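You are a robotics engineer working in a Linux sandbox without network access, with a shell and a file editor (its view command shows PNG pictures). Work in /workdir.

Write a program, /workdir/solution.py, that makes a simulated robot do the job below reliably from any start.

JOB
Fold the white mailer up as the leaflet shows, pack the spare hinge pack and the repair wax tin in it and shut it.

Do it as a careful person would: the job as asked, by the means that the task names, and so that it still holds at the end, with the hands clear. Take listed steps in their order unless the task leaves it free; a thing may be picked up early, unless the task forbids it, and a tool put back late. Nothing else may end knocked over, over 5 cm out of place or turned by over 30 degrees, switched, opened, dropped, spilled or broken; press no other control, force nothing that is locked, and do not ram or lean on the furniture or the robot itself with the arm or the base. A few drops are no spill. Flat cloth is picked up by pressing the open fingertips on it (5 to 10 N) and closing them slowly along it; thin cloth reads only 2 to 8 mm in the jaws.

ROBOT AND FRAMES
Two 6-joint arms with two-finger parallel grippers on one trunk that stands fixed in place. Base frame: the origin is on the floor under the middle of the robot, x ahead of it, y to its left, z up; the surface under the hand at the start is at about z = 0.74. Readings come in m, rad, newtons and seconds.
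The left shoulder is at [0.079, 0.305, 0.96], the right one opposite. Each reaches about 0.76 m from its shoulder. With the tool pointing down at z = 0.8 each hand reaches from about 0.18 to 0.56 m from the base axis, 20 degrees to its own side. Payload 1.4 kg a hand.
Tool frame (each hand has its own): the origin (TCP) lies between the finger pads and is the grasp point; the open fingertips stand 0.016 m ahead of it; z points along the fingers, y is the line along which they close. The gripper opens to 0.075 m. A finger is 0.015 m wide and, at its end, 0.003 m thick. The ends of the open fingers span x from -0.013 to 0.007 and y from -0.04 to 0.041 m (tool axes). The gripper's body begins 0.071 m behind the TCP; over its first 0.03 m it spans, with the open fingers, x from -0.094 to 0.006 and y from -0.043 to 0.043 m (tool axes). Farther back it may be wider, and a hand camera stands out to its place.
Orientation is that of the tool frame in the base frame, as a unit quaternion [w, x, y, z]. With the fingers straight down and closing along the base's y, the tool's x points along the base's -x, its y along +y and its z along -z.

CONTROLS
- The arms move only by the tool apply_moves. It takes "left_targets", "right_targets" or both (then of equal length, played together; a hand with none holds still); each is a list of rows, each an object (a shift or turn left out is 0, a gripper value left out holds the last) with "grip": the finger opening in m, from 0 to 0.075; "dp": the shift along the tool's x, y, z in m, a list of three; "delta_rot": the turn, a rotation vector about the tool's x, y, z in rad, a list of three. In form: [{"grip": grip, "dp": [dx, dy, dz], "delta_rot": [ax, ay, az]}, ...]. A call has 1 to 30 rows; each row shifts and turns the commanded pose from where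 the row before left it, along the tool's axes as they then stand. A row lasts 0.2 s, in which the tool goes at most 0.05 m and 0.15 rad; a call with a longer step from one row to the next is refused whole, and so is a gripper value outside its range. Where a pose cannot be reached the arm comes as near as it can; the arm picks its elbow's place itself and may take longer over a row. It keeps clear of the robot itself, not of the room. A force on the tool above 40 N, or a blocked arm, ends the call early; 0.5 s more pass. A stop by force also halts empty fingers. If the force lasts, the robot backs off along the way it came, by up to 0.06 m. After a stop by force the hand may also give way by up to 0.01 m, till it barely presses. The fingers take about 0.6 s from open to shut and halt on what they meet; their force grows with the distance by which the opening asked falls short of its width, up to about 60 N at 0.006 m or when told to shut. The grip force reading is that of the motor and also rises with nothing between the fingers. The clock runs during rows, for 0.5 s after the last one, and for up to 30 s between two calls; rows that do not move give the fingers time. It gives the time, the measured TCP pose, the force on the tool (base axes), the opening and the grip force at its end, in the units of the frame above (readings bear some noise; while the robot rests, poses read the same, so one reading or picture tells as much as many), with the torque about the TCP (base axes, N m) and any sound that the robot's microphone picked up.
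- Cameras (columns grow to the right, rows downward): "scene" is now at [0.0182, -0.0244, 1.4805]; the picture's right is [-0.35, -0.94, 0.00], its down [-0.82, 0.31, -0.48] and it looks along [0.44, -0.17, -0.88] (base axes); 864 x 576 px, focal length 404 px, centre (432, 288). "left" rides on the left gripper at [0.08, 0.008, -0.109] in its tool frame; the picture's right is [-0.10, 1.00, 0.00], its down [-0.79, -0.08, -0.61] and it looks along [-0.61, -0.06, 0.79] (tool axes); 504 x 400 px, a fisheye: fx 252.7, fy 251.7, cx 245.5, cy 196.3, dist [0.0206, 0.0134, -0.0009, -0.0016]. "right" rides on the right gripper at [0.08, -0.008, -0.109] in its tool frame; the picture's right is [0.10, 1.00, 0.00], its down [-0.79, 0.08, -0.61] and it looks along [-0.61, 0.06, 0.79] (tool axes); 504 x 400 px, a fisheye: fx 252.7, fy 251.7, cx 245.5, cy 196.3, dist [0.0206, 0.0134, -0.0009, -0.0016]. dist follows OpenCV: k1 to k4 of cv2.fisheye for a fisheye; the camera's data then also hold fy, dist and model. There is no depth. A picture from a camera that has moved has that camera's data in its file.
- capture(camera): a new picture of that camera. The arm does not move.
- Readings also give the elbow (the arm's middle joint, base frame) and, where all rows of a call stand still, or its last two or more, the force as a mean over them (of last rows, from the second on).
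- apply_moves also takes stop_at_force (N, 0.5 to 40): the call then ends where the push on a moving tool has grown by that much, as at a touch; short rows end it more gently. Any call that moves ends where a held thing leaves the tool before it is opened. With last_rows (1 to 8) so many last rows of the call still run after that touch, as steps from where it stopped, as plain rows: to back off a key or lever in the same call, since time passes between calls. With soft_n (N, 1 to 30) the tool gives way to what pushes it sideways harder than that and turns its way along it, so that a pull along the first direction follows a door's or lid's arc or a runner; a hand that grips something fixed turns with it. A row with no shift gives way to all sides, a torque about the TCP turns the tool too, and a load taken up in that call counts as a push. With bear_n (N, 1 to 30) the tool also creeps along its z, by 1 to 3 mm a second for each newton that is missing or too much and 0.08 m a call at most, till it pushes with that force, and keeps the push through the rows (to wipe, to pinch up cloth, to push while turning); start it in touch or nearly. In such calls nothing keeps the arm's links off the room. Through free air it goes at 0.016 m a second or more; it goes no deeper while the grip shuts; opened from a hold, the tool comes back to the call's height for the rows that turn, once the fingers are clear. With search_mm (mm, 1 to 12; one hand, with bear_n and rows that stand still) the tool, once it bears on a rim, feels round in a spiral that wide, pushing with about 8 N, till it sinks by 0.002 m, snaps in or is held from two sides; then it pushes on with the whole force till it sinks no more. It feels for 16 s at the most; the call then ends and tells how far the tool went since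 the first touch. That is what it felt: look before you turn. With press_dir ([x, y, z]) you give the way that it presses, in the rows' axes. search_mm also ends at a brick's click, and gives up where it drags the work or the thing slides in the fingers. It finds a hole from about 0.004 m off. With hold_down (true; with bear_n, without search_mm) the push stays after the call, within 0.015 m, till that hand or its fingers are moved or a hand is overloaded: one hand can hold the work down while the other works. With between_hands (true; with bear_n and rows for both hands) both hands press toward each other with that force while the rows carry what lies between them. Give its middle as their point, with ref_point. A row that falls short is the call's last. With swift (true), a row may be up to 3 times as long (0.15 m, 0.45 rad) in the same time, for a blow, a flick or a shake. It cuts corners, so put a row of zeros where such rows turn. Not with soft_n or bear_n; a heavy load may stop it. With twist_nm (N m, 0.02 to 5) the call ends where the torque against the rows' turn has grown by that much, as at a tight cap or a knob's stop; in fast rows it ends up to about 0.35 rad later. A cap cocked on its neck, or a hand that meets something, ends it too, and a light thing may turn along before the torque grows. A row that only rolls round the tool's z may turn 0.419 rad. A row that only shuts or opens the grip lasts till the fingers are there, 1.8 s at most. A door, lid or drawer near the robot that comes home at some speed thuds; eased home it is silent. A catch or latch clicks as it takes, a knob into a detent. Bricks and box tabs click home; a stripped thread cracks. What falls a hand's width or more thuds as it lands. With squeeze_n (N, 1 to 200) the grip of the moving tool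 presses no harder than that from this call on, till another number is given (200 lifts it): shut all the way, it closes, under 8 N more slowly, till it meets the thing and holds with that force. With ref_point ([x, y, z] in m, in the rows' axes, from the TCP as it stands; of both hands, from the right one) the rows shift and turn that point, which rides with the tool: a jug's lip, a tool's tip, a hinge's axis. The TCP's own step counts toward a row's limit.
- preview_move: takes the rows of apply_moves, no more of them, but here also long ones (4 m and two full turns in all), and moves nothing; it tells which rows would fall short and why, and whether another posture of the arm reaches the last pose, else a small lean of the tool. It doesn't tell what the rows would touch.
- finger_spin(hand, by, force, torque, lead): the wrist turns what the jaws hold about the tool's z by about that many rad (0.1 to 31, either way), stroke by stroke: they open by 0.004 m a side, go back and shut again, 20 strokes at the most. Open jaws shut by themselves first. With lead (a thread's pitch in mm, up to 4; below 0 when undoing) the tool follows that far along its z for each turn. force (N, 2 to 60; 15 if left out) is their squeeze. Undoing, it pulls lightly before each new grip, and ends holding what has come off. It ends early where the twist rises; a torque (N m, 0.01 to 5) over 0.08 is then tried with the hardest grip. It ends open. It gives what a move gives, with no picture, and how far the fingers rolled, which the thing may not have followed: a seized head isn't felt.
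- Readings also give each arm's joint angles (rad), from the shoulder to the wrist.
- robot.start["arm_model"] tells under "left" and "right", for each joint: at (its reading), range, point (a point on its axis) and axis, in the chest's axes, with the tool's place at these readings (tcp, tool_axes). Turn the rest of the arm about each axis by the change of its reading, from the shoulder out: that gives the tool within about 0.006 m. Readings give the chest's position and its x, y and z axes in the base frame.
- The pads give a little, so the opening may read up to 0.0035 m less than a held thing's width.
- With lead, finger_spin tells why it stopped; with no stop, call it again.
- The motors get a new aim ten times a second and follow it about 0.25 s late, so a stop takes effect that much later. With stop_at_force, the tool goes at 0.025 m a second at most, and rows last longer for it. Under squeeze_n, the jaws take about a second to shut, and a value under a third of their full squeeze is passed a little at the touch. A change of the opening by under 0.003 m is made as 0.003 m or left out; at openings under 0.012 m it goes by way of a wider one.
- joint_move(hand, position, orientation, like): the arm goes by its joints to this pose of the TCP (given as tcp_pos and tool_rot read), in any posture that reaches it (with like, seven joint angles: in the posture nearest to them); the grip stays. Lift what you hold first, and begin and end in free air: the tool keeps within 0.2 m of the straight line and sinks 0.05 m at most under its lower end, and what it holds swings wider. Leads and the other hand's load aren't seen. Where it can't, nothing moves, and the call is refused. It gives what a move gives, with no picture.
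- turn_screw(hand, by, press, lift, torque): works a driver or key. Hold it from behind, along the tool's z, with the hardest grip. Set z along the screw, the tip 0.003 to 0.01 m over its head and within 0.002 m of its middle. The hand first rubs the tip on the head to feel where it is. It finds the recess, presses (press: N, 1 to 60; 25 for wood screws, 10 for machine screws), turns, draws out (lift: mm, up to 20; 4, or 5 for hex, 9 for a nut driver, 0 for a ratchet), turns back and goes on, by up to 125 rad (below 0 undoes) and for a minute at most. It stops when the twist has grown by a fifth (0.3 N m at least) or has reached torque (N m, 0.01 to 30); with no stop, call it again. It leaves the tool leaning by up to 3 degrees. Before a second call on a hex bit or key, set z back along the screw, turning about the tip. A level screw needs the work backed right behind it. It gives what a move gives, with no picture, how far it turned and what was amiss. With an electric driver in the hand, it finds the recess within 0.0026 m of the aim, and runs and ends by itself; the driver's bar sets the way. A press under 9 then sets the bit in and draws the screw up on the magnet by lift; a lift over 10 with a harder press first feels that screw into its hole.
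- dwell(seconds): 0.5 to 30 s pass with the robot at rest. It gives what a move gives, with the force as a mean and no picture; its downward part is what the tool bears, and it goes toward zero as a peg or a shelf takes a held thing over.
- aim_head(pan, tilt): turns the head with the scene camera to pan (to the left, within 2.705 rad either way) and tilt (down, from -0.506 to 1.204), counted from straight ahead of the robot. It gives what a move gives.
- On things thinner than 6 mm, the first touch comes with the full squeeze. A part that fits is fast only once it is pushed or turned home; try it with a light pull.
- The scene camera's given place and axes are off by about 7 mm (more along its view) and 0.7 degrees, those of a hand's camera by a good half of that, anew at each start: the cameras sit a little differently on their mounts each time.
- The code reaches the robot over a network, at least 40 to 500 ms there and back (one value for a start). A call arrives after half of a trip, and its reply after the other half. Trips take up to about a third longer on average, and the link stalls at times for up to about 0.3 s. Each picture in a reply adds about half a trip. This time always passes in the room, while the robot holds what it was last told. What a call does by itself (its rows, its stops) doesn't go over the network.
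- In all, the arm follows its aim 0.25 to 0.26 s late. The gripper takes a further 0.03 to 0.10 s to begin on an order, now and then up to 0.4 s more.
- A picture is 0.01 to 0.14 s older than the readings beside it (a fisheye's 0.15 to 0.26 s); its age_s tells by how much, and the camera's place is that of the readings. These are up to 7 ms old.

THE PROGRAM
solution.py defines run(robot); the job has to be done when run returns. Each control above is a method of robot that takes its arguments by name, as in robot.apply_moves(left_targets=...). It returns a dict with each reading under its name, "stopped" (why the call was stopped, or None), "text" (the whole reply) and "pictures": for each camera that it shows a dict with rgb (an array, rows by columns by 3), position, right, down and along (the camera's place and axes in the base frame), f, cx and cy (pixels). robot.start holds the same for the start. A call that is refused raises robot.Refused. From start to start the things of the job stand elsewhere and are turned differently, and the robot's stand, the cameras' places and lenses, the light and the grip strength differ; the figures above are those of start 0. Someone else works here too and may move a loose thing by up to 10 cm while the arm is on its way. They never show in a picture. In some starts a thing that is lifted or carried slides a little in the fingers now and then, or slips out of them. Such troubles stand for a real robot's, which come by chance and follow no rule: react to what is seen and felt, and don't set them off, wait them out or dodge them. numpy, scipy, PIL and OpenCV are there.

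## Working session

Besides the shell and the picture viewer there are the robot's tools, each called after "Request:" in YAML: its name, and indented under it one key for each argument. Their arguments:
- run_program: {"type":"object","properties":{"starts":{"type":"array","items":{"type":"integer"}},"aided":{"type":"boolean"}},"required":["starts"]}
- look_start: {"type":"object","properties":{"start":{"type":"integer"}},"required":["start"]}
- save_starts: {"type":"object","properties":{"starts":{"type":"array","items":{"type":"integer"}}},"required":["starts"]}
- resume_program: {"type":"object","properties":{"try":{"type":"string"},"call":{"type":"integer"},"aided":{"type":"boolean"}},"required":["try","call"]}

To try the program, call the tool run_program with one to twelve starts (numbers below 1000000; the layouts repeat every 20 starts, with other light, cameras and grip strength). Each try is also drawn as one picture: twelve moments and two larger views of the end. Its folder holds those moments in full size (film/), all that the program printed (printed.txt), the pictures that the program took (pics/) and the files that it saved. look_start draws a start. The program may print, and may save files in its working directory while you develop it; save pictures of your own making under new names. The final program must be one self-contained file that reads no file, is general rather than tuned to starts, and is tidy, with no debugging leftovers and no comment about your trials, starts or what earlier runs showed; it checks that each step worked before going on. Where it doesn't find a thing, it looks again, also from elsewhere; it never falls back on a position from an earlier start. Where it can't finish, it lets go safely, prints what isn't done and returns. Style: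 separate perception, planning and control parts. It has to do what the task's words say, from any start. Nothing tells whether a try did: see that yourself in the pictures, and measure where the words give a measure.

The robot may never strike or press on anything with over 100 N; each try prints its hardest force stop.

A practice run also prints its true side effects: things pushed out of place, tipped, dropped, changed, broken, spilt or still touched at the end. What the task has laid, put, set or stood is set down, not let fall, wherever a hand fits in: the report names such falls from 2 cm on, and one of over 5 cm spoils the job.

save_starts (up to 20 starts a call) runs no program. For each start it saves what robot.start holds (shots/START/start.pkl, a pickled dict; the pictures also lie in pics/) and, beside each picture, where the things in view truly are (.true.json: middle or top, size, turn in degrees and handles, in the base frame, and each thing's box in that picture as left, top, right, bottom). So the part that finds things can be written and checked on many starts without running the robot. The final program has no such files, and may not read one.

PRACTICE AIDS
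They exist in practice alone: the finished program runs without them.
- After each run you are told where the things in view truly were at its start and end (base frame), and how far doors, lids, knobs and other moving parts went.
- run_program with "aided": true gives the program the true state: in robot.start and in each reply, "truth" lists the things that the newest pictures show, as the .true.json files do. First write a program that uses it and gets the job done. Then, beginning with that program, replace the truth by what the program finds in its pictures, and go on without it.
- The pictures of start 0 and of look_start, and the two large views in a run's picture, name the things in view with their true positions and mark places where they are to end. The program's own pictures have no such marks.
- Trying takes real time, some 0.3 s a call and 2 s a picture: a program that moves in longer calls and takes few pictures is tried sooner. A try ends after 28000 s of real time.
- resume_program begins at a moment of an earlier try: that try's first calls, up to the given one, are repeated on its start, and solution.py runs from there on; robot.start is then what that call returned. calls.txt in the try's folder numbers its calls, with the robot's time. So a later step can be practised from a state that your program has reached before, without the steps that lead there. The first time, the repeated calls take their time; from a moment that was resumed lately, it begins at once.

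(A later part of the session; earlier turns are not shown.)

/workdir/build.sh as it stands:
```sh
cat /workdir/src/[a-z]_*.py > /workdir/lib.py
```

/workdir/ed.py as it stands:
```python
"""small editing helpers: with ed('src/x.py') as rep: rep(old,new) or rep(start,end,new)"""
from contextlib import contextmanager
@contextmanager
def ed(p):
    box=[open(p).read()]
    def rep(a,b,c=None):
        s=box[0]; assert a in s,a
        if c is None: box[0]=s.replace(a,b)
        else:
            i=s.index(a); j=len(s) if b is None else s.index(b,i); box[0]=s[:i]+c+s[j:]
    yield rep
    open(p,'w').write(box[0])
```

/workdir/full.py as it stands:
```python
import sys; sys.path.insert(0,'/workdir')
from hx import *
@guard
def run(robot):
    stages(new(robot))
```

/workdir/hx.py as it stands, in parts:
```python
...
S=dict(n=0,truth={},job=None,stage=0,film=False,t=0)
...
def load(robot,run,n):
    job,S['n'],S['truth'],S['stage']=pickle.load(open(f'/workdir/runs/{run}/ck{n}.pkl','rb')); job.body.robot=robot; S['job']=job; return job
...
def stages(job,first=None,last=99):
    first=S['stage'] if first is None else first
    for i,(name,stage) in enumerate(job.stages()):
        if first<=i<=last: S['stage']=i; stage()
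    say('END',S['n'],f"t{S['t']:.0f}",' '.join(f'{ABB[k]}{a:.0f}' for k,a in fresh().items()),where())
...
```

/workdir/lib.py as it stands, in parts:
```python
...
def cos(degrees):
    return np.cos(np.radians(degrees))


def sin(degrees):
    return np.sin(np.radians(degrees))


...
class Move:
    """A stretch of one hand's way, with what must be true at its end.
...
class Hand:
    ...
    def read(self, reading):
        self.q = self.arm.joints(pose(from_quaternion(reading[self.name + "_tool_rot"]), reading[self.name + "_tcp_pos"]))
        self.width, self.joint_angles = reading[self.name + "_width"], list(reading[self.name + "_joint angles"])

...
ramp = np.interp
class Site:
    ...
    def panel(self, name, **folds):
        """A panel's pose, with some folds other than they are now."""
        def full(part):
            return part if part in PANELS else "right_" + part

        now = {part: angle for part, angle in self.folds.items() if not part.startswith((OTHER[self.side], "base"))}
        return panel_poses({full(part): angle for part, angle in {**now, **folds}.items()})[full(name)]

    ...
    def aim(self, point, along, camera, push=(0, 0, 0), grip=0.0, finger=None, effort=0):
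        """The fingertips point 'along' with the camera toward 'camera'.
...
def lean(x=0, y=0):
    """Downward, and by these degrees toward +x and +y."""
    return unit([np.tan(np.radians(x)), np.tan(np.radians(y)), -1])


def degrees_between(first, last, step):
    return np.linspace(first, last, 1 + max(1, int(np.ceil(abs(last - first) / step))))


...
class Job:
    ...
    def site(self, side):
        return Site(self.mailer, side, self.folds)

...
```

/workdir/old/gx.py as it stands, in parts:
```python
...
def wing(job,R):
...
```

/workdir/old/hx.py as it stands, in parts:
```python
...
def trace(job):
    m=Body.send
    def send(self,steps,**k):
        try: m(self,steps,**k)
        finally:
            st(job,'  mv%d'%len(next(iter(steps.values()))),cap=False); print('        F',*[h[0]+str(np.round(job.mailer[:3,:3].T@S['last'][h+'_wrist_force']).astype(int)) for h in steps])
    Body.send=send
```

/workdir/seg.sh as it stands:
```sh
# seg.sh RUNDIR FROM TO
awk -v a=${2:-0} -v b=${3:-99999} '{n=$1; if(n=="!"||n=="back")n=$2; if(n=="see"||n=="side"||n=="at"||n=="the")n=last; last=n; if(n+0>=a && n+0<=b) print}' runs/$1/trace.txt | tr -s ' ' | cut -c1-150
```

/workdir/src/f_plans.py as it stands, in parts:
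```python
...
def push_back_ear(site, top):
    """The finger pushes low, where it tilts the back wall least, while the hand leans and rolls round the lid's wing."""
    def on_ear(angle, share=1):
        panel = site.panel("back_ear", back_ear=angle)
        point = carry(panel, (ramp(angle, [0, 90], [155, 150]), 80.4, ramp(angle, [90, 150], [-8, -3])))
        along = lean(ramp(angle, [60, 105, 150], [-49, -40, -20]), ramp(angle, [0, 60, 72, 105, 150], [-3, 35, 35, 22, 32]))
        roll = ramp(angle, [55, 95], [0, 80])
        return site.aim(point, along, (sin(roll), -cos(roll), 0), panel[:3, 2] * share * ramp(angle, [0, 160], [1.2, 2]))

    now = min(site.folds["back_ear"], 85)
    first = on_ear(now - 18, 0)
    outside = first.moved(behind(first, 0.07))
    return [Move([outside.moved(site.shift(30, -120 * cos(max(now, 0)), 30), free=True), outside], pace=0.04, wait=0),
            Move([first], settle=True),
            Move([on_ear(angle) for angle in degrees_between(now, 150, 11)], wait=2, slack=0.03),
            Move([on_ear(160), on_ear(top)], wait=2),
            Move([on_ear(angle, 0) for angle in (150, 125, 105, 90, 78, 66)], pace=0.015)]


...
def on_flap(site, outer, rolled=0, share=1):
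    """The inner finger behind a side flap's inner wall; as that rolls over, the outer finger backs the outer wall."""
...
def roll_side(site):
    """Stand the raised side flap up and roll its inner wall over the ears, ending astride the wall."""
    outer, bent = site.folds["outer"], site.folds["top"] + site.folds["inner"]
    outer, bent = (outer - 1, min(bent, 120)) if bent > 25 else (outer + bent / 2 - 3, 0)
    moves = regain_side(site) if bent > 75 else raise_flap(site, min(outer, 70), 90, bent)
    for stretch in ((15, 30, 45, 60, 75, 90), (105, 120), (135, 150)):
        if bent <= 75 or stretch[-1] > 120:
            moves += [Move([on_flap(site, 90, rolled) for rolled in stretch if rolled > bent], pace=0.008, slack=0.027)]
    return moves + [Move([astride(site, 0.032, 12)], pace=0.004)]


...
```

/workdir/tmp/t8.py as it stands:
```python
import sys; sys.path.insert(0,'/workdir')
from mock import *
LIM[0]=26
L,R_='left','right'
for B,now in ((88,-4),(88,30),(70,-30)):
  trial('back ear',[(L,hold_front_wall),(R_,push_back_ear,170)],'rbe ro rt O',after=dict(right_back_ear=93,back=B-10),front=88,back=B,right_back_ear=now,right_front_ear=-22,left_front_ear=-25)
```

```bash
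cd /workdir; python - <<'E'
from ed import ed
with ed('src/f_plans.py') as rep:
    rep('''        along = lean(ramp(angle, [60, 105, 150], [-49, -40, -20]), ramp(angle, [0, 60, 72, 105, 150], [-3, 35, 35, 22, 32]))
        roll = ramp(angle, [55, 95], [0, 80])
        return site.aim(point, along, (sin(roll), -cos(roll), 0), panel[:3, 2] * share * ramp(angle, [0, 160], [1.2, 2]))
''','''        along = lean(ramp(angle, [0, 50, 130, 160], [-46, -35, -35, -28]), ramp(angle, [-10, 50, 135, 165], [-3, 29, 30, 37]))
        roll = ramp(angle, [0, 60, 140], [5, 42, 76])
        return site.aim(point, along, (-sin(roll), -cos(roll), 0), panel[:3, 2] * share * ramp(angle, [0, 160], [1.2, 2]))
''')
    rep('''while the hand leans and rolls round the lid's wing."""''','''and the hand keeps its bulk outside the lid's wing."""''')
    rep("degrees_between(now, 150, 11)], wait=2, slack=0.03),","degrees_between(now, 150, 17)], wait=2, slack=0.03),")
    rep("(150, 125, 105, 90, 78, 66)], pace=0.015)]","(150, 120, 90, 65)], pace=0.015)]")
E
sh build.sh; python tmp/t8.py | cut -c1-170; python t7.py 'back ear'
```

```text
back ear
    m2 | l:lfe=23(f38@2/3) l:F=-4(f26@2/3)
    m3 | l:F=-5(f26@1/3) l:lfe=23(f38@0/3)
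    m2 | r:rw=19(corner@40/41) r:F=23(corner@40/41) r:B=25(f38@39/41) r:rfe=23(corner@40/41)
    m3 | r:F=20(corner@1/3) r:rw=9(corner@2/3) r:rfe=22(corner@0/3) r:L=20(f52@2/3)
    m4 | r:F=22(corner@0/11) r:L=25(f52@0/11) r:rw=14(corner@0/11) r:rfe=23(corner@1/11)
    back_off | l:F=-6(f26@0/8) l:lfe=22(f38@0/8)
back ear
    m2 | l:lfe=23(f38@2/3) l:F=-4(f26@2/3)
    m3 | l:F=-5(f26@1/3) l:lfe=23(f38@0/3)
    m2 | r:rw=19(corner@29/30) r:F=23(corner@29/30) r:B=25(f38@28/30) r:rfe=23(corner@29/30)
    m3 | r:F=20(corner@1/3) r:rw=9(corner@2/3) r:rfe=22(corner@0/3) r:L=20(f52@2/3)
    m4 | r:F=22(corner@0/11) r:L=25(f52@0/11) r:rw=14(corner@0/11) r:rfe=23(corner@1/11)
    back_off | l:F=-6(f26@0/8) l:lfe=22(f38@0/8)
back ear
    m2 | l:lfe=23(f38@2/3) l:F=-4(f26@2/3)
    m3 | l:F=-5(f26@1/3) l:lfe=23(f38@0/3)
    m1 | rfloor=13 r:rw=23(corner@7/8)
    m2 | rfloor=15
    back_off | l:F=-6(f26@0/8) l:lfe=22(f38@0/8)
back ear     
```

```bash
cd /workdir; cat > solution.py <<'E'
import sys; sys.path.insert(0,'/workdir')
from hx import *
@guard
def run(robot):
    job=load(robot,'083_start24',423); S['film']=True
    stages(job,3,6)
E
```

```text
(no output)
```

Request:
resume_program:
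  try: "083_start24"
  call: 423
  aided: true

```text
start 24: the program ran to its end; ended at 1243 s after 135 calls; force stops 0; side effects: none; picture: runs/085_start24/film.png
truly, at the start (base frame, m): white mailer middle [0.494, -0.126, 0.741], turned 156.0 degrees; spare hinge pack middle [0.384, 0.162, 0.75], turned -70.0 degrees; white mailer inside top [0.492, -0.13, 0.743], turned 156.0 degrees; repair wax tin middle [0.49, -0.499, 0.749], turned 114.0 degrees; white mailer right inner wall middle [0.301, -0.038, 0.741], turned to 0.0 degrees (shut 90.0, open 0.0); white mailer right wall top middle [0.333, -0.053, 0.741], turned to 0.0 degrees (shut 90.0, open 0.0); white mailer right outer wall middle [0.366, -0.068, 0.741], turned to 0.0 degrees (shut 90.0, open 0.0); white mailer right front ear middle [0.412, 0.019, 0.741], turned to -0.0 degrees (shut 90.0, open 0.0); white mailer right back ear middle [0.331, -0.159, 0.741], turned to 0.0 degrees (shut 90.0, open 0.0); white mailer tuck flap middle [0.374, -0.39, 0.741], turned to -0.0 degrees (shut 90.0, open 0.0); white mailer front wall middle [0.535, -0.036, 0.741], turned to 0.0 degrees (shut 90.0, open 0.0); white mailer right lid wing middle [0.302, -0.256, 0.741], turned to 0.0 degrees (shut 90.0, open 0.0); white mailer back wall middle [0.453, -0.216, 0.741], turned to -0.0 degrees (shut 90.0, open 0.0); white mailer lid middle [0.413, -0.305, 0.741], turned to 0.0 degrees (shut 90.0, open 0.0); white mailer left lid wing middle [0.523, -0.356, 0.741], turned to 0.0 degrees (shut 90.0, open 0.0); white mailer left front ear middle [0.657, -0.093, 0.741], turned to -0.0 degrees (shut 90.0, open 0.0)
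truly, at the end (base frame, m): white mailer middle [0.392, 0.001, 0.741], turned -90.0 degrees; spare hinge pack middle [0.407, 0.428, 0.75], turned -27.0 degrees; white mailer inside top [0.396, 0.001, 0.743], turned -90.0 degrees; repair wax tin middle [0.409, -0.436, 0.749], turned 116.0 degrees; white mailer left inner wall middle [0.393, 0.213, 0.742], turned to 0.3 degrees (shut 90.0, open 0.0); white mailer right inner wall middle [0.391, -0.211, 0.743], turned to 1.1 degrees (shut 90.0, open 0.0); white mailer left wall top middle [0.393, 0.178, 0.742], turned to -0.3 degrees (shut 90.0, open 0.0); white mailer right wall top middle [0.391, -0.176, 0.742], turned to 1.1 degrees (shut 90.0, open 0.0); white mailer left outer wall middle [0.393, 0.142, 0.742], turned to 0.2 degrees (shut 90.0, open 0.0)
truly, parts that move: white mailer right inner wall turns from 90 (shut) to 0 (open) degrees: 0 at the start, 0 to 1.2 on the way, 1.1 at the end; white mailer right wall top turns from 90 (shut) to 0 (open) degrees: 0 at the start, 0 to 1.1 on the way, 1.1 at the end; white mailer right outer wall turns from 90 (shut) to 0 (open) degrees: 0 at the start, 0 to 0.1 on the way, 0.1 at the end; white mailer right front ear turns from 90 (shut) to 0 (open) degrees: -0 at the start, -34.5 to 172 on the way, 96.5 at the end; white mailer right back ear turns from 90 (shut) to 0 (open) degrees: 0 at the start, -3.9 to 172 on the way, 93.8 at the end; white mailer tuck flap turns from 90 (shut) to 0 (open) degrees: -0 at the start, -0 to -0 on the way, -0 at the end; white mailer front wall turns from 90 (shut) to 0 (open) degrees: 0 at the start, 0 to 90.6 on the way, 90.3 at the end; white mailer right lid wing turns from 90 (shut) to 0 (open) degrees: 0 at the start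, 0 to 1.4 on the way, 1.3 at the end
```

```bash
cd /workdir; sh seg.sh 085_start24 | grep -v "w2\.\|w34\|w35\|w33\| m0 "
```

```text
423 r push_back_ear 168
 437 m1 r[148,96,15] m[0,1,2] P[0,0,0] F[0,0,2] w0.0 g42 @390,1,742,-89
 440 m2 r[68,48,23] m[0,7,6] P[-1,2,0] F[2,-1,4] w0.0 g42 B77 rbe153 @390,1,742,-89
 442 m3 r[62,63,24] m[0,9,8] P[0,2,0] F[2,-4,4] w0.0 g41 B72 rbe172 @390,1,742,-89
 444 m4 r[132,30,20] m[-1,1,1] P[0,0,0] F[-1,0,-3] w0.0 g42 B71 rbe94 @390,1,742,-89
 back 446 r[178,-2,90] m[-1,5,4] P[0,0,0] F[-1,3,-2] w0.0 g42 B71 rbe94 @390,1,742,-89
 back 452 l[96,-63,122] m[-3,5,-1] P[0,0,0] F[-1,-1,-2] w22.4 g0 B71 rbe94 @390,1,741,-89
 see 390,1,-90(0,0,-1) m58 B73? rbe94?
457 r push_front_ear 168
 470 m1 r[125,-108,46] m[0,0,1] P[0,0,0] F[0,1,1] w0.0 g42 @391,1,742,-89
 472 m2 r[73,-49,37] m[2,-8,-1] P[-1,-2,0] F[0,4,-1] w0.0 g41 rfe164 @391,1,742,-89
 474 m3 r[71,-54,37] m[6,-2,-1] P[0,-2,0] F[1,5,-1] w0.0 g42 rfe172 @391,1,742,-89
 476 m4 r[129,-27,80] m[-1,3,2] P[0,0,0] F[-1,-1,-2] w0.0 g42 rfe96 @391,1,742,-89
 back 478 r[158,-24,168] m[-2,3,3] P[0,0,0] F[-2,-1,-2] w0.0 g41 rfe96 @391,1,742,-89
 back 484 l[99,-62,126] m[-2,5,1] P[0,0,0] F[-1,0,-3] w22.4 g0 rfe96 @391,1,741,-89
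 see 391,1,-90(-0,-0,-1) m60 B73? rfe98?
489 l push_back_ear 168
 505 m1 l[144,102,6] m[1,0,1] P[0,0,0] F[0,0,2] w0.0 g44 @391,1,742,-89
 508 m2 l[66,50,28] m[-2,5,5] P[-1,2,-1] F[2,-4,2] w0.0 g44 lbe154 @390,1,741,-89
 510 m3 l[62,63,24] m[0,5,5] P[0,2,-1] F[1,-4,2] w0.0 g44 lbe172 @391,1,741,-89
 512 m4 l[133,36,26] m[0,2,0] P[0,0,0] F[-1,-4,1] w0.0 g44 lbe94 @391,1,742,-89
 back 514 l[180,4,95] m[0,5,2] P[0,0,0] F[-1,3,-1] w0.0 g44 lbe94 @391,1,742,-89
 back 520 r[96,-63,126] m[-2,3,2] P[0,0,0] F[-1,-1,-3] w22.4 g0 lbe94 @391,1,741,-89
 see 391,1,-90(-0,0,-1) m62 B72? lbe94?
525 l push_front_ear 168
 539 m1 l[123,-108,45] m[-1,0,0] P[0,0,0] F[0,0,2] w0.0 g44 @391,1,742,-90
 541 m2 l[72,-48,36] m[0,-8,-2] P[-1,-2,0] F[-2,5,-2] w0.0 g44 lfe167 @393,0,742,-91
 543 m3 l[70,-50,36] m[5,2,-2] P[0,-2,0] F[0,6,-1] w0.0 g44 lfe172 @392,1,742,-90
 545 m4 l[129,-25,77] m[-1,4,-1] P[0,0,0] F[-1,0,-2] w0.0 g44 lfe97 @392,1,742,-90
 back 547 l[158,-19,161] m[-1,6,0] P[0,0,0] F[0,0,-3] w0.0 g44 lfe97 @392,1,742,-90
 back 553 r[97,-64,126] m[-2,3,1] P[0,0,0] F[0,-1,-2] w22.4 g0 lfe97 @392,1,741,-90
 see 392,1,-91(-0,-0,-1) m66 B72? lfe100?
END 558 t1242 rt1 ri1 lo0 lt-0 li0 @392,1,741,-90
```

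```bash
cd /workdir
python - <<'E'
import glob,re,numpy as np
for f in sorted(glob.glob('runs/07[2-9]_*/trace.txt')+glob.glob('runs/08*/trace.txt')):
    L=open(f).read().split('\n'); out=[]
    for i,l in enumerate(L):
        if 'roll_side' in l:
            s=l.split()[1]; ms=[]
            for k in L[i+1:i+30]:
                if 'see' in k: break
                m=re.search(r' m(\d) '+s+r'\[[-\d,]*\] m\[([-\d,]*)\]',k)
                if m: ms.append((int(m[1]),np.linalg.norm(eval(m[2]))))
            idx=[j for j in range(1,len(ms)) if ms[j][0]==0]; ms=ms[:idx[0]] if idx else ms
            out.append(s+':'+','.join(f'{v:.0f}' for _,v in ms[3:]))
    if out: print(f[5:-10],' '.join(out))
E
```

```text
072_start16 r:9,4,2,3,2 l:8,3,4,7,6
072_start17 r:7,1,1,5,6 l:7,2,2,6,7
072_start19 r:7,2,2,6,6 l:10,7,4,5,5
077_start1 r:6,5,4,4,6 l:8,4,1,8,8
077_start12 r:6,2,5,9,7 l:8,2,3,7,8
077_start3 r:7,3,3,6,7
077_start5 r:8,3,2,6,6 l:8,3,2,7,6
077_start8 r:6,4,3,4,7 l:8,2,5,7,7
077_start9 r:8,5,2,8,9 l: l:6,5,2,6,6
078_start3 r:6,3,4,7,8
079_start3 r:7,2,4,8,7
080_start3 r:6,4,4,7,6
081_start3 r:5,4,4,5,6
082_start3 r:7,2,4,9,9 r:1,3,5
083_start14 r:6,1,2,6,6 l:8,3,3,8,8
083_start15 r:6,3,2,6,6 l:7,4,2,6,7
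083_start23 r:7,3,2,8,9 l:7,6,4,4,4
083_start24 r:4,6,17,35 r:2,35 r:3,34 r:9,8,20,38 r:9,8,15,35 r:9,7,16,32 r:1,31 r:9,7,6,3,5 r:0,6,8
083_start28 r:5,2,2,7,9 l:11,4,3,5,7
083_start33 r:8,2,1,8,7 l:5,5,3,7,8
```

```bash
cd /workdir; python - <<'E'
from ed import ed
with ed('src/f_plans.py') as rep:
    rep('''    for stretch in ((15, 30, 45, 60, 75, 90), (105, 120), (135, 150)):
        if bent <= 75 or stretch[-1] > 120:
            moves += [Move([on_flap(site, 90, rolled) for rolled in stretch if rolled > bent], pace=0.008, slack=0.027)]
''','''    for stretch, slack in (((15, 30, 45, 60, 75, 90), 0.016), ((105, 120), 0.013), ((135, 150), 0.022)):
        if bent <= 75 or stretch[-1] > 120:
            moves += [Move([on_flap(site, 90, rolled) for rolled in stretch if rolled > bent], pace=0.008, slack=slack)]
''')
E
sh build.sh; cp full.py solution.py; cat build.sh; cat src/a_geometry.py src/b_arm.py src/d_perception.py
```

```text
cat /workdir/src/[a-z]_*.py > /workdir/lib.py
"""Fold a roll-end mailer from its flat blank, pack two things in it and shut it.

Parts: geometry, arm model, mailer model, perception, control, planning, job.
Lengths are in metres, except on the mailer itself, where they are in millimetres.
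"""
import re
from contextlib import ExitStack, contextmanager
from dataclasses import dataclass, field, replace
from functools import partial

import cv2
import numpy as np
from scipy.ndimage import gaussian_filter, map_coordinates

BENCH = 0.74
X, Y, UP = np.eye(3)
SIDES = {"right": 1, "left": -1}
OTHER = {"right": "left", "left": "right"}


class Trouble(Exception):
    """A step could not be done."""


# ------------------------------------------------------------------ geometry

def unit(v):
    v = np.asarray(v, float)
    return v / np.linalg.norm(v, axis=-1, keepdims=True)


def turn(vector):
    """Rotation matrix of a rotation vector."""
    return cv2.Rodrigues(np.asarray(vector, float))[0]


def turn_vector(rotation):
    skew = (rotation - rotation.T)[[2, 0, 1], [1, 2, 0]] / 2
    if np.trace(rotation) > 2.99:
        return skew
    return cv2.Rodrigues(np.ascontiguousarray(rotation))[0].ravel()


def pose(rotation=np.eye(3), place=(0, 0, 0)):
    m = np.eye(4)
    m[:3, :3], m[:3, 3] = rotation, place
    return m


def inverse(m):
    return pose(m[:3, :3].T, -m[:3, :3].T @ m[:3, 3])


def carry(m, points):
    return np.asarray(points) @ m[:3, :3].T + m[:3, 3]


def nudge(six):
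    """Pose from a shift and a rotation vector."""
    return pose(turn(six[3:6]), six[:3])


def difference(a, b):
    """The shift and rotation vector, in a's axes, that lead from a to b."""
    step = inverse(a) @ b
    return np.r_[step[:3, 3], turn_vector(step[:3, :3])]


def on_bench(x, y, yaw):
    return pose(turn([0, 0, yaw]), [x, y, BENCH])


def yaw_of(m):
    return np.arctan2(m[1, 0], m[0, 0])


def wrap(angle, period=2 * np.pi):
    return (angle + period / 2) % period - period / 2


def axes(z, x):
    """Rotation whose z axis is z and whose x axis is as near to x as it can be."""
    z = unit(z)
    y = unit(np.cross(z, x))
    return np.column_stack([np.cross(y, z), y, z])


def from_quaternion(q):
    q = unit(q) * (1 if q[0] >= 0 else -1)
    return turn(q[1:] * 2 / np.sinc(np.arccos(min(q[0], 1)) / np.pi))


def to_quaternion(rotation):
    vector = turn_vector(rotation)
    angle = np.linalg.norm(vector)
    return np.r_[np.cos(angle / 2), vector * np.sinc(angle / 2 / np.pi) / 2]


def cos(degrees):
    return np.cos(np.radians(degrees))


def sin(degrees):
    return np.sin(np.radians(degrees))


def slopes(function, x, step=1e-5):
    """Value of a function and its derivatives, one per last index."""
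    value = function(x)
    return value, np.stack([(function(x + step * e) - value) / step for e in np.eye(len(x))], -1)


# ----------------------------------------------------------------- arm model

TIP = np.array([-0.003, 0, 0.016])
JOINT_LOW = np.array([-2.58, -1.536, 0.37, -1.536, 0.035, -2.059])
JOINT_HIGH = np.array([3.0, 2.059, 3.054, 1.536, 3.107, 2.059])
BACKLASH = np.array([2.9, 1.5, 0, 1.6, 2.3, 2.6]) * 1e-3
SAG = np.array([0, 3.1, -2.0, 12.8, 21, -5]) * 1e-3
FLIP = np.diag([-1.0, 1.0, -1.0])


class Arm:
    """Kinematics of one arm, with the errors between its readings and its true pose.

    errors holds six joint offsets, the shoulder's displacement and the hand camera's.
    """
    USUAL = np.r_[np.zeros(10), -0.012, np.zeros(7)]
    SPREAD = np.r_[0.008, 0.005, 0.008, 0.055, 0.03, 0.04,
                   0.018, 0.012, 0.005, 0.003, 0.005, 0.012,
                   0.003, 0.003, 0.007, 0.005, 0.005, 0.005]

    def __init__(self, name):
        self.sign = SIDES[name]
        self.shoulder = np.array([0.06, -0.3 * self.sign, 0.96])
        self.errors = self.USUAL.copy()

    def links(self, q):
        """Tool pose, and a point on each joint's axis with that axis."""
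        s, quarter = self.sign, np.pi / 2
        upper = pose(turn([0, 0, s * q[0]]), self.shoulder) @ pose(turn([0, q[1], 0]), [0.02, 0, 0])
        fore = upper @ pose(turn([0, q[2] - quarter, 0]), [0, 0, 0.264])
        wrist = fore @ pose(turn([0, q[3] - quarter, 0]), [0.245, 0, 0.06])
        hand = wrist @ pose(turn([-s * (q[4] - quarter), 0, 0]), [0, 0, -0.074])
        tool = hand @ pose(turn([0, 0, -s * q[5]])) @ pose(FLIP, [-0.044, 0, -0.166])
        points = np.array([self.shoulder] + [m[:3, 3] for m in (upper, fore, wrist, hand, hand)])
        pitch = upper[:3, 1]
        return tool, points, np.array([[0, 0, s], pitch, pitch, pitch, -s * wrist[:3, 0], -s * hand[:3, 2]])

    def tool(self, q):
        return self.links(q)[0]

    def joints(self, tool):
        """Joint angles for a tool pose; beyond the arm's length the elbow is straight."""
        s, rotation = self.sign, tool[:3, :3] @ FLIP
        hand = tool[:3, 3] + rotation @ [0.044, 0, 0.166] - self.shoulder
        heading = np.arctan2(hand[1], hand[0])
        m = turn([0, 0, -heading]) @ rotation
        pitch = np.arctan2(m[0, 2], m[2, 2])
        out, up = np.hypot(*hand[:2]) - 0.02 + 0.074 * np.sin(pitch), hand[2] + 0.074 * np.cos(pitch)
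        upper, fore = 0.264, np.hypot(0.245, 0.06)
        cosine = (out ** 2 + up ** 2 - upper ** 2 - fore ** 2) / (2 * upper * fore)
        bend = np.arccos(np.clip(cosine, -1, 1))
        lift = np.arctan2(out, up) - np.arctan2(fore * np.sin(bend), upper + fore * np.cos(bend))
        elbow = bend + np.arctan2(0.06, 0.245)
        return np.array([s * heading, lift, elbow, pitch - lift - elbow + np.pi,
                         np.pi / 2 + s * np.arcsin(np.clip(m[1, 2], -1, 1)), -s * np.arctan2(m[1, 0], m[1, 1])])

    def levers(self, q, at):
        """How the tool's point 'at' moves with each joint (6 x 3)."""
        tool, points, directions = self.links(q)
        return np.cross(directions, carry(tool, at) - points)

    def weight_torques(self, q):
        return -10 * self.levers(q, [-0.03, 0, -0.13])[:, 2]

    def shoulder_error(self, errors):
        return pose(place=self.shoulder) @ nudge(errors[6:12]) @ pose(place=-self.shoulder)

    def true_tool(self, q, ways=0, errors=None):
        """Where the tool truly is at readings q, which the joints came to in the given ways."""
        errors = self.errors if errors is None else errors
        return self.shoulder_error(errors) @ self.tool(q + errors[:6] - BACKLASH * ways + SAG * self.weight_torques(q))

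    def readings_for(self, tool, margin=0.02):
        """The joint readings at which the tool is truly at this pose, or None if there are none."""
        q = self.joints(inverse(self.shoulder_error(self.errors)) @ tool)
        q = q - self.errors[:6] - SAG * self.weight_torques(q)
        return q if np.all((q > JOINT_LOW + margin) & (q < JOINT_HIGH - margin)) else None


# ---------------------------------------------------------------- perception

class Picture:
    """A camera's picture with its lens; 'place' is the camera's pose."""

    def __init__(self, shot):
        self.rgb = np.asarray(shot["rgb"])
        self.place = pose(axes(shot["along"], shot["right"]), shot["position"])
        self.focal = np.array([shot["f"], shot.get("fy", shot["f"])])
        self.centre = np.array([shot["cx"], shot["cy"]])
        self.fisheye = shot["dist"] if shot.get("model") == "fisheye" else None
        # White card stands out best from wood and from its own brown cut edges in blue.
        self.blue = gaussian_filter(self.rgb[..., 2].astype(float), 0.7) + 25

    def pixels(self, points, place=None):
        p = carry(inverse(self.place if place is None else place), points)
        if self.fisheye is None:
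            return self.centre + self.focal * p[..., :2] / np.maximum(p[..., 2:], 1e-3)
        radius = np.linalg.norm(p[..., :2], axis=-1, keepdims=True) + 1e-12
        angle = np.arctan2(radius, p[..., 2:])
        bent = angle * np.polyval([*self.fisheye[::-1], 1], np.minimum(angle, 1.6) ** 2)
        return self.centre + self.focal * p[..., :2] * bent / radius

    def shows(self, pixels):
        inside = np.all((pixels > 4) & (pixels < np.array(self.blue.shape[::-1]) - 5), axis=-1)
        return inside if self.fisheye is None else inside & (np.linalg.norm(pixels - self.centre, axis=-1) < 265)

    def sample(self, pixels):
        return map_coordinates(self.blue, [pixels[..., 1], pixels[..., 0]], order=1, mode="nearest")

    def tint(self):
        """The light's colour, judged from the bright, nearly grey parts of the picture."""
        rgb = self.rgb[::3, ::3].reshape(-1, 3).astype(float) + 1
        grey = rgb[(rgb.min(axis=1) > 0.72 * rgb.max(axis=1)) & (rgb.max(axis=1) < 250) & (rgb.min(axis=1) > 70)]
        return np.median(grey / grey.mean(axis=1, keepdims=True), axis=0) if len(grey) > 200 else np.ones(3)

    def from_above(self, xs, ys, height):
        """The picture as it would lie on a level plane; rows follow xs and columns ys."""
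        x, y = np.meshgrid(xs, ys, indexing="ij")
        pixels = self.pixels(np.stack([x, y, np.full_like(x, height)], -1)).astype(np.float32)
        return cv2.remap(cv2.GaussianBlur(self.rgb, (0, 0), 0.6), pixels, None, cv2.INTER_LINEAR)


def edge_normals(pixels):
    """Outward unit normals of projected edges, and how many pixels a millimetre along them takes."""
    along = pixels[1] - pixels[0]
    normals = unit(along[:, ::-1] * [1, -1] + 1e-12)
    normals *= np.where(np.sum(normals * (pixels[2] - pixels[0]), axis=1) < 0, -1, 1)[:, None]
    return normals, np.linalg.norm(along, axis=1)


def nearest_steps(picture, pixels, normals, width):
    """How far along each normal the picture steps from bright to dark, and how surely."""
    offsets = np.arange(-3 * width - 2, 3 * width + 2.1, 0.5)
    level = picture.sample(pixels[:, None] + offsets[:, None] * normals[:, None])
    inner, outer, offsets = level[:, :-4], level[:, 4:], offsets[2:-2]
    step = np.clip(np.log(inner / outer) - 0.08, 0, 0.5) * (inner - outer) / np.percentile(picture.blue[::4, ::4], 90)
    weight = np.abs(step) ** 1.5 * np.exp(-0.5 * (offsets / width) ** 2)
    total = weight.sum(axis=1)
    return weight @ offsets / (total + 1e-9), total / (total + 0.02) * picture.shows(pixels)


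@dataclass
class Fit:
    values: np.ndarray
    information: np.ndarray
    matched: np.ndarray


def fit_edges(picture, project, spread, widths):
    """Find the values, near zero, for which project(values) lays a model's edges on the picture's."""
    values, prior = np.zeros(len(spread)), np.diag(np.asarray(spread, float) ** -2)
    for width in widths:
        pixels, moves = slopes(project, values)
        normals, scale = edge_normals(pixels)
        found, trust = nearest_steps(picture, pixels[0], normals, width)
        rows = np.einsum("ni,nij->nj", normals, moves[0])
        left = found
        for _ in range(4):
            weight = trust * np.minimum(1, scale / 0.8) / (1 + (left / (0.7 * width)) ** 2) / width ** 2
            information = rows.T @ (weight[:, None] * rows) + prior
            change = np.linalg.solve(information, rows.T @ (weight * found) - prior @ values)
            left = found - rows @ change
        values = values + change
    return Fit(values, information, (trust > 0.3) & (np.abs(left) < 1))


def search_blank(picture):
    """Rough pose of the flat blank: the place and turn at which its outline meets the most edges."""
    cell, half = 0.004, 72
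    xs, ys = np.arange(-0.15, 0.95, cell), np.arange(-0.75, 0.75, cell)
    level = np.log(picture.from_above(xs, ys, BENCH)[..., 2].astype(np.float32) + 25)
    gradient = np.dstack(np.gradient(gaussian_filter(level, 1.0)))
    gradient /= np.linalg.norm(gradient, axis=2, keepdims=True) + 0.03
    gradient = cv2.GaussianBlur(gradient, (0, 0), 1.0)
    best = (-np.inf, None)
    for yaw in np.radians(np.arange(0, 360, 2.5)):
        points = (OUTLINE - BLANK_MIDDLE) @ turn([0, 0, yaw]).T
        rows, columns = np.round(points[0, :, :2] / cell + half).astype(int).T
        template = np.zeros((2 * half + 1, 2 * half + 1, 2), np.float32)
        np.add.at(template, (rows, columns), unit(points[0] - points[2])[:, :2])
        _, score, _, (column, row) = cv2.minMaxLoc(cv2.matchTemplate(gradient, template, cv2.TM_CCORR))
        if score > best[0]:
            best = (score, on_bench(xs[row + half], ys[column + half], yaw) @ pose(place=-BLANK_MIDDLE))
    return best[1]


def camera_over_blank(picture, guess, widths):
    """A camera's pose in the flat blank's frame, with the fit that gave it."""
    fit = fit_edges(picture, lambda v: picture.pixels(OUTLINE, guess @ nudge(v)), [0.015] * 3 + [0.08] * 3, widths)
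    return guess @ nudge(fit.values), fit


def locate_blank(picture):
    """The flat blank's pose on the bench and the head camera's true pose, or None if it isn't seen."""
    rough = search_blank(picture)
    camera, fit = camera_over_blank(picture, inverse(rough) @ picture.place, (5, 3.5, 2.5, 1.5, 1, 1))
    if fit.matched.mean() < 0.5:
        return None
    middle = carry(picture.place @ inverse(camera), BLANK_MIDDLE)
    yaw = yaw_of(picture.place @ inverse(camera))
    blank = on_bench(*middle[:2], yaw) @ pose(place=-BLANK_MIDDLE)
    return blank, blank @ camera


@dataclass
class HandView:
    """A hand camera's picture of the flat blank, with the arm's state."""
    picture: Picture
    q: np.ndarray
    ways: np.ndarray


def calibrate_arm(arm, views, blank):
    """Set the arm's errors so that they explain where its camera truly was. Returns the views used."""
    def camera(view, errors):
        mount = inverse(arm.tool(view.q)) @ view.picture.place @ nudge(errors[12:])
        return inverse(blank) @ arm.true_tool(view.q, view.ways, errors) @ mount

    floor = np.diag([5e-4] * 3 + [1.2e-3] * 3) ** 2
    prior = np.diag(Arm.SPREAD ** -2)
    for widths in ((14, 10, 7, 5, 3.5, 2.5, 1.5, 1), (4, 2.5, 1.5, 1, 1)):
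        seen = [(view, *camera_over_blank(view.picture, camera(view, arm.errors), widths)) for view in views]
        seen = [(view, found, np.linalg.inv(0.1 * np.linalg.inv(fit.information) + floor))
                for view, found, fit in seen if fit.matched.sum() > 50]
        agreeing = 0
        for tolerance in (3000, 300, 60, 30):
            system, pull, agreeing = prior, prior @ (Arm.USUAL - arm.errors), 0
            for view, found, weight in seen:
                off, rows = slopes(lambda e: difference(found, camera(view, e)), arm.errors)
                cost = off @ weight @ off
                agreeing += cost < 60
                weight = weight / (1 + cost / tolerance)
                system, pull = system + rows.T @ weight @ rows, pull - rows.T @ weight @ off
            arm.errors = arm.errors + np.linalg.solve(system, pull)
    return agreeing


@dataclass
class Thing:
    """A thing to be packed: its size (m), its colour's channel and how much that stands out."""
    name: str
    hand: str
    size: tuple
    channel: int
    contrast: float

    @property
    def in_jaws(self):
        return self.size[1] - 0.006, self.size[1] + 0.004


PACK = Thing("spare hinge pack", "left", (0.100, 0.052, 0.021), 2, 0.15)
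TIN = Thing("repair wax tin", "right", (0.052, 0.052, 0.019), 0, 0.42)


def find_thing(picture, thing, floor=BENCH, near=None, hidden=0.008):
    """Pose of the middle of the thing's underside, x along its length, or None if more of it is hidden."""
    cell = 0.001
    low, high = ((0.12, -0.75), (0.85, 0.75)) if near is None else (near[:2] - 0.16, near[:2] + 0.16)
    xs, ys = (np.arange(a, b, cell) for a, b in zip(low, high))
    colour = picture.from_above(xs, ys, floor + thing.size[2] / 2).astype(np.float32)
    level = np.log(colour / picture.tint() + 12)
    excess = level[..., thing.channel] - np.delete(level, thing.channel, axis=2).max(axis=2)
    mask = cv2.morphologyEx((excess > thing.contrast).astype(np.uint8), cv2.MORPH_OPEN, np.ones((3, 3)))
    # A label may cut the colour into pieces.
    count, blobs = cv2.connectedComponents(cv2.dilate(mask, np.ones((25, 25))))
    best = (0.05 * thing.contrast * np.prod(thing.size[:2]) / cell ** 2, None)
    for blob in range(1, count):
        inside = (blobs == blob) & (mask > 0)
        strength = np.clip(excess[inside] - 1.3 * thing.contrast, 0, None).sum()
        (column, row), (a, b), angle = cv2.minAreaRect(cv2.findNonZero(inside.astype(np.uint8)))
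        spare = np.array([max(a, b), min(a, b)]) * cell - thing.size[:2]
        if strength > best[0] and np.all((spare > -hidden) & (spare < 0.035)):
            yaw = np.radians(90 - angle if a > b else -angle)
            best = strength, pose(turn([0, 0, yaw]), [xs[0] + row * cell, ys[0] + column * cell, floor])
    return best[1]
```

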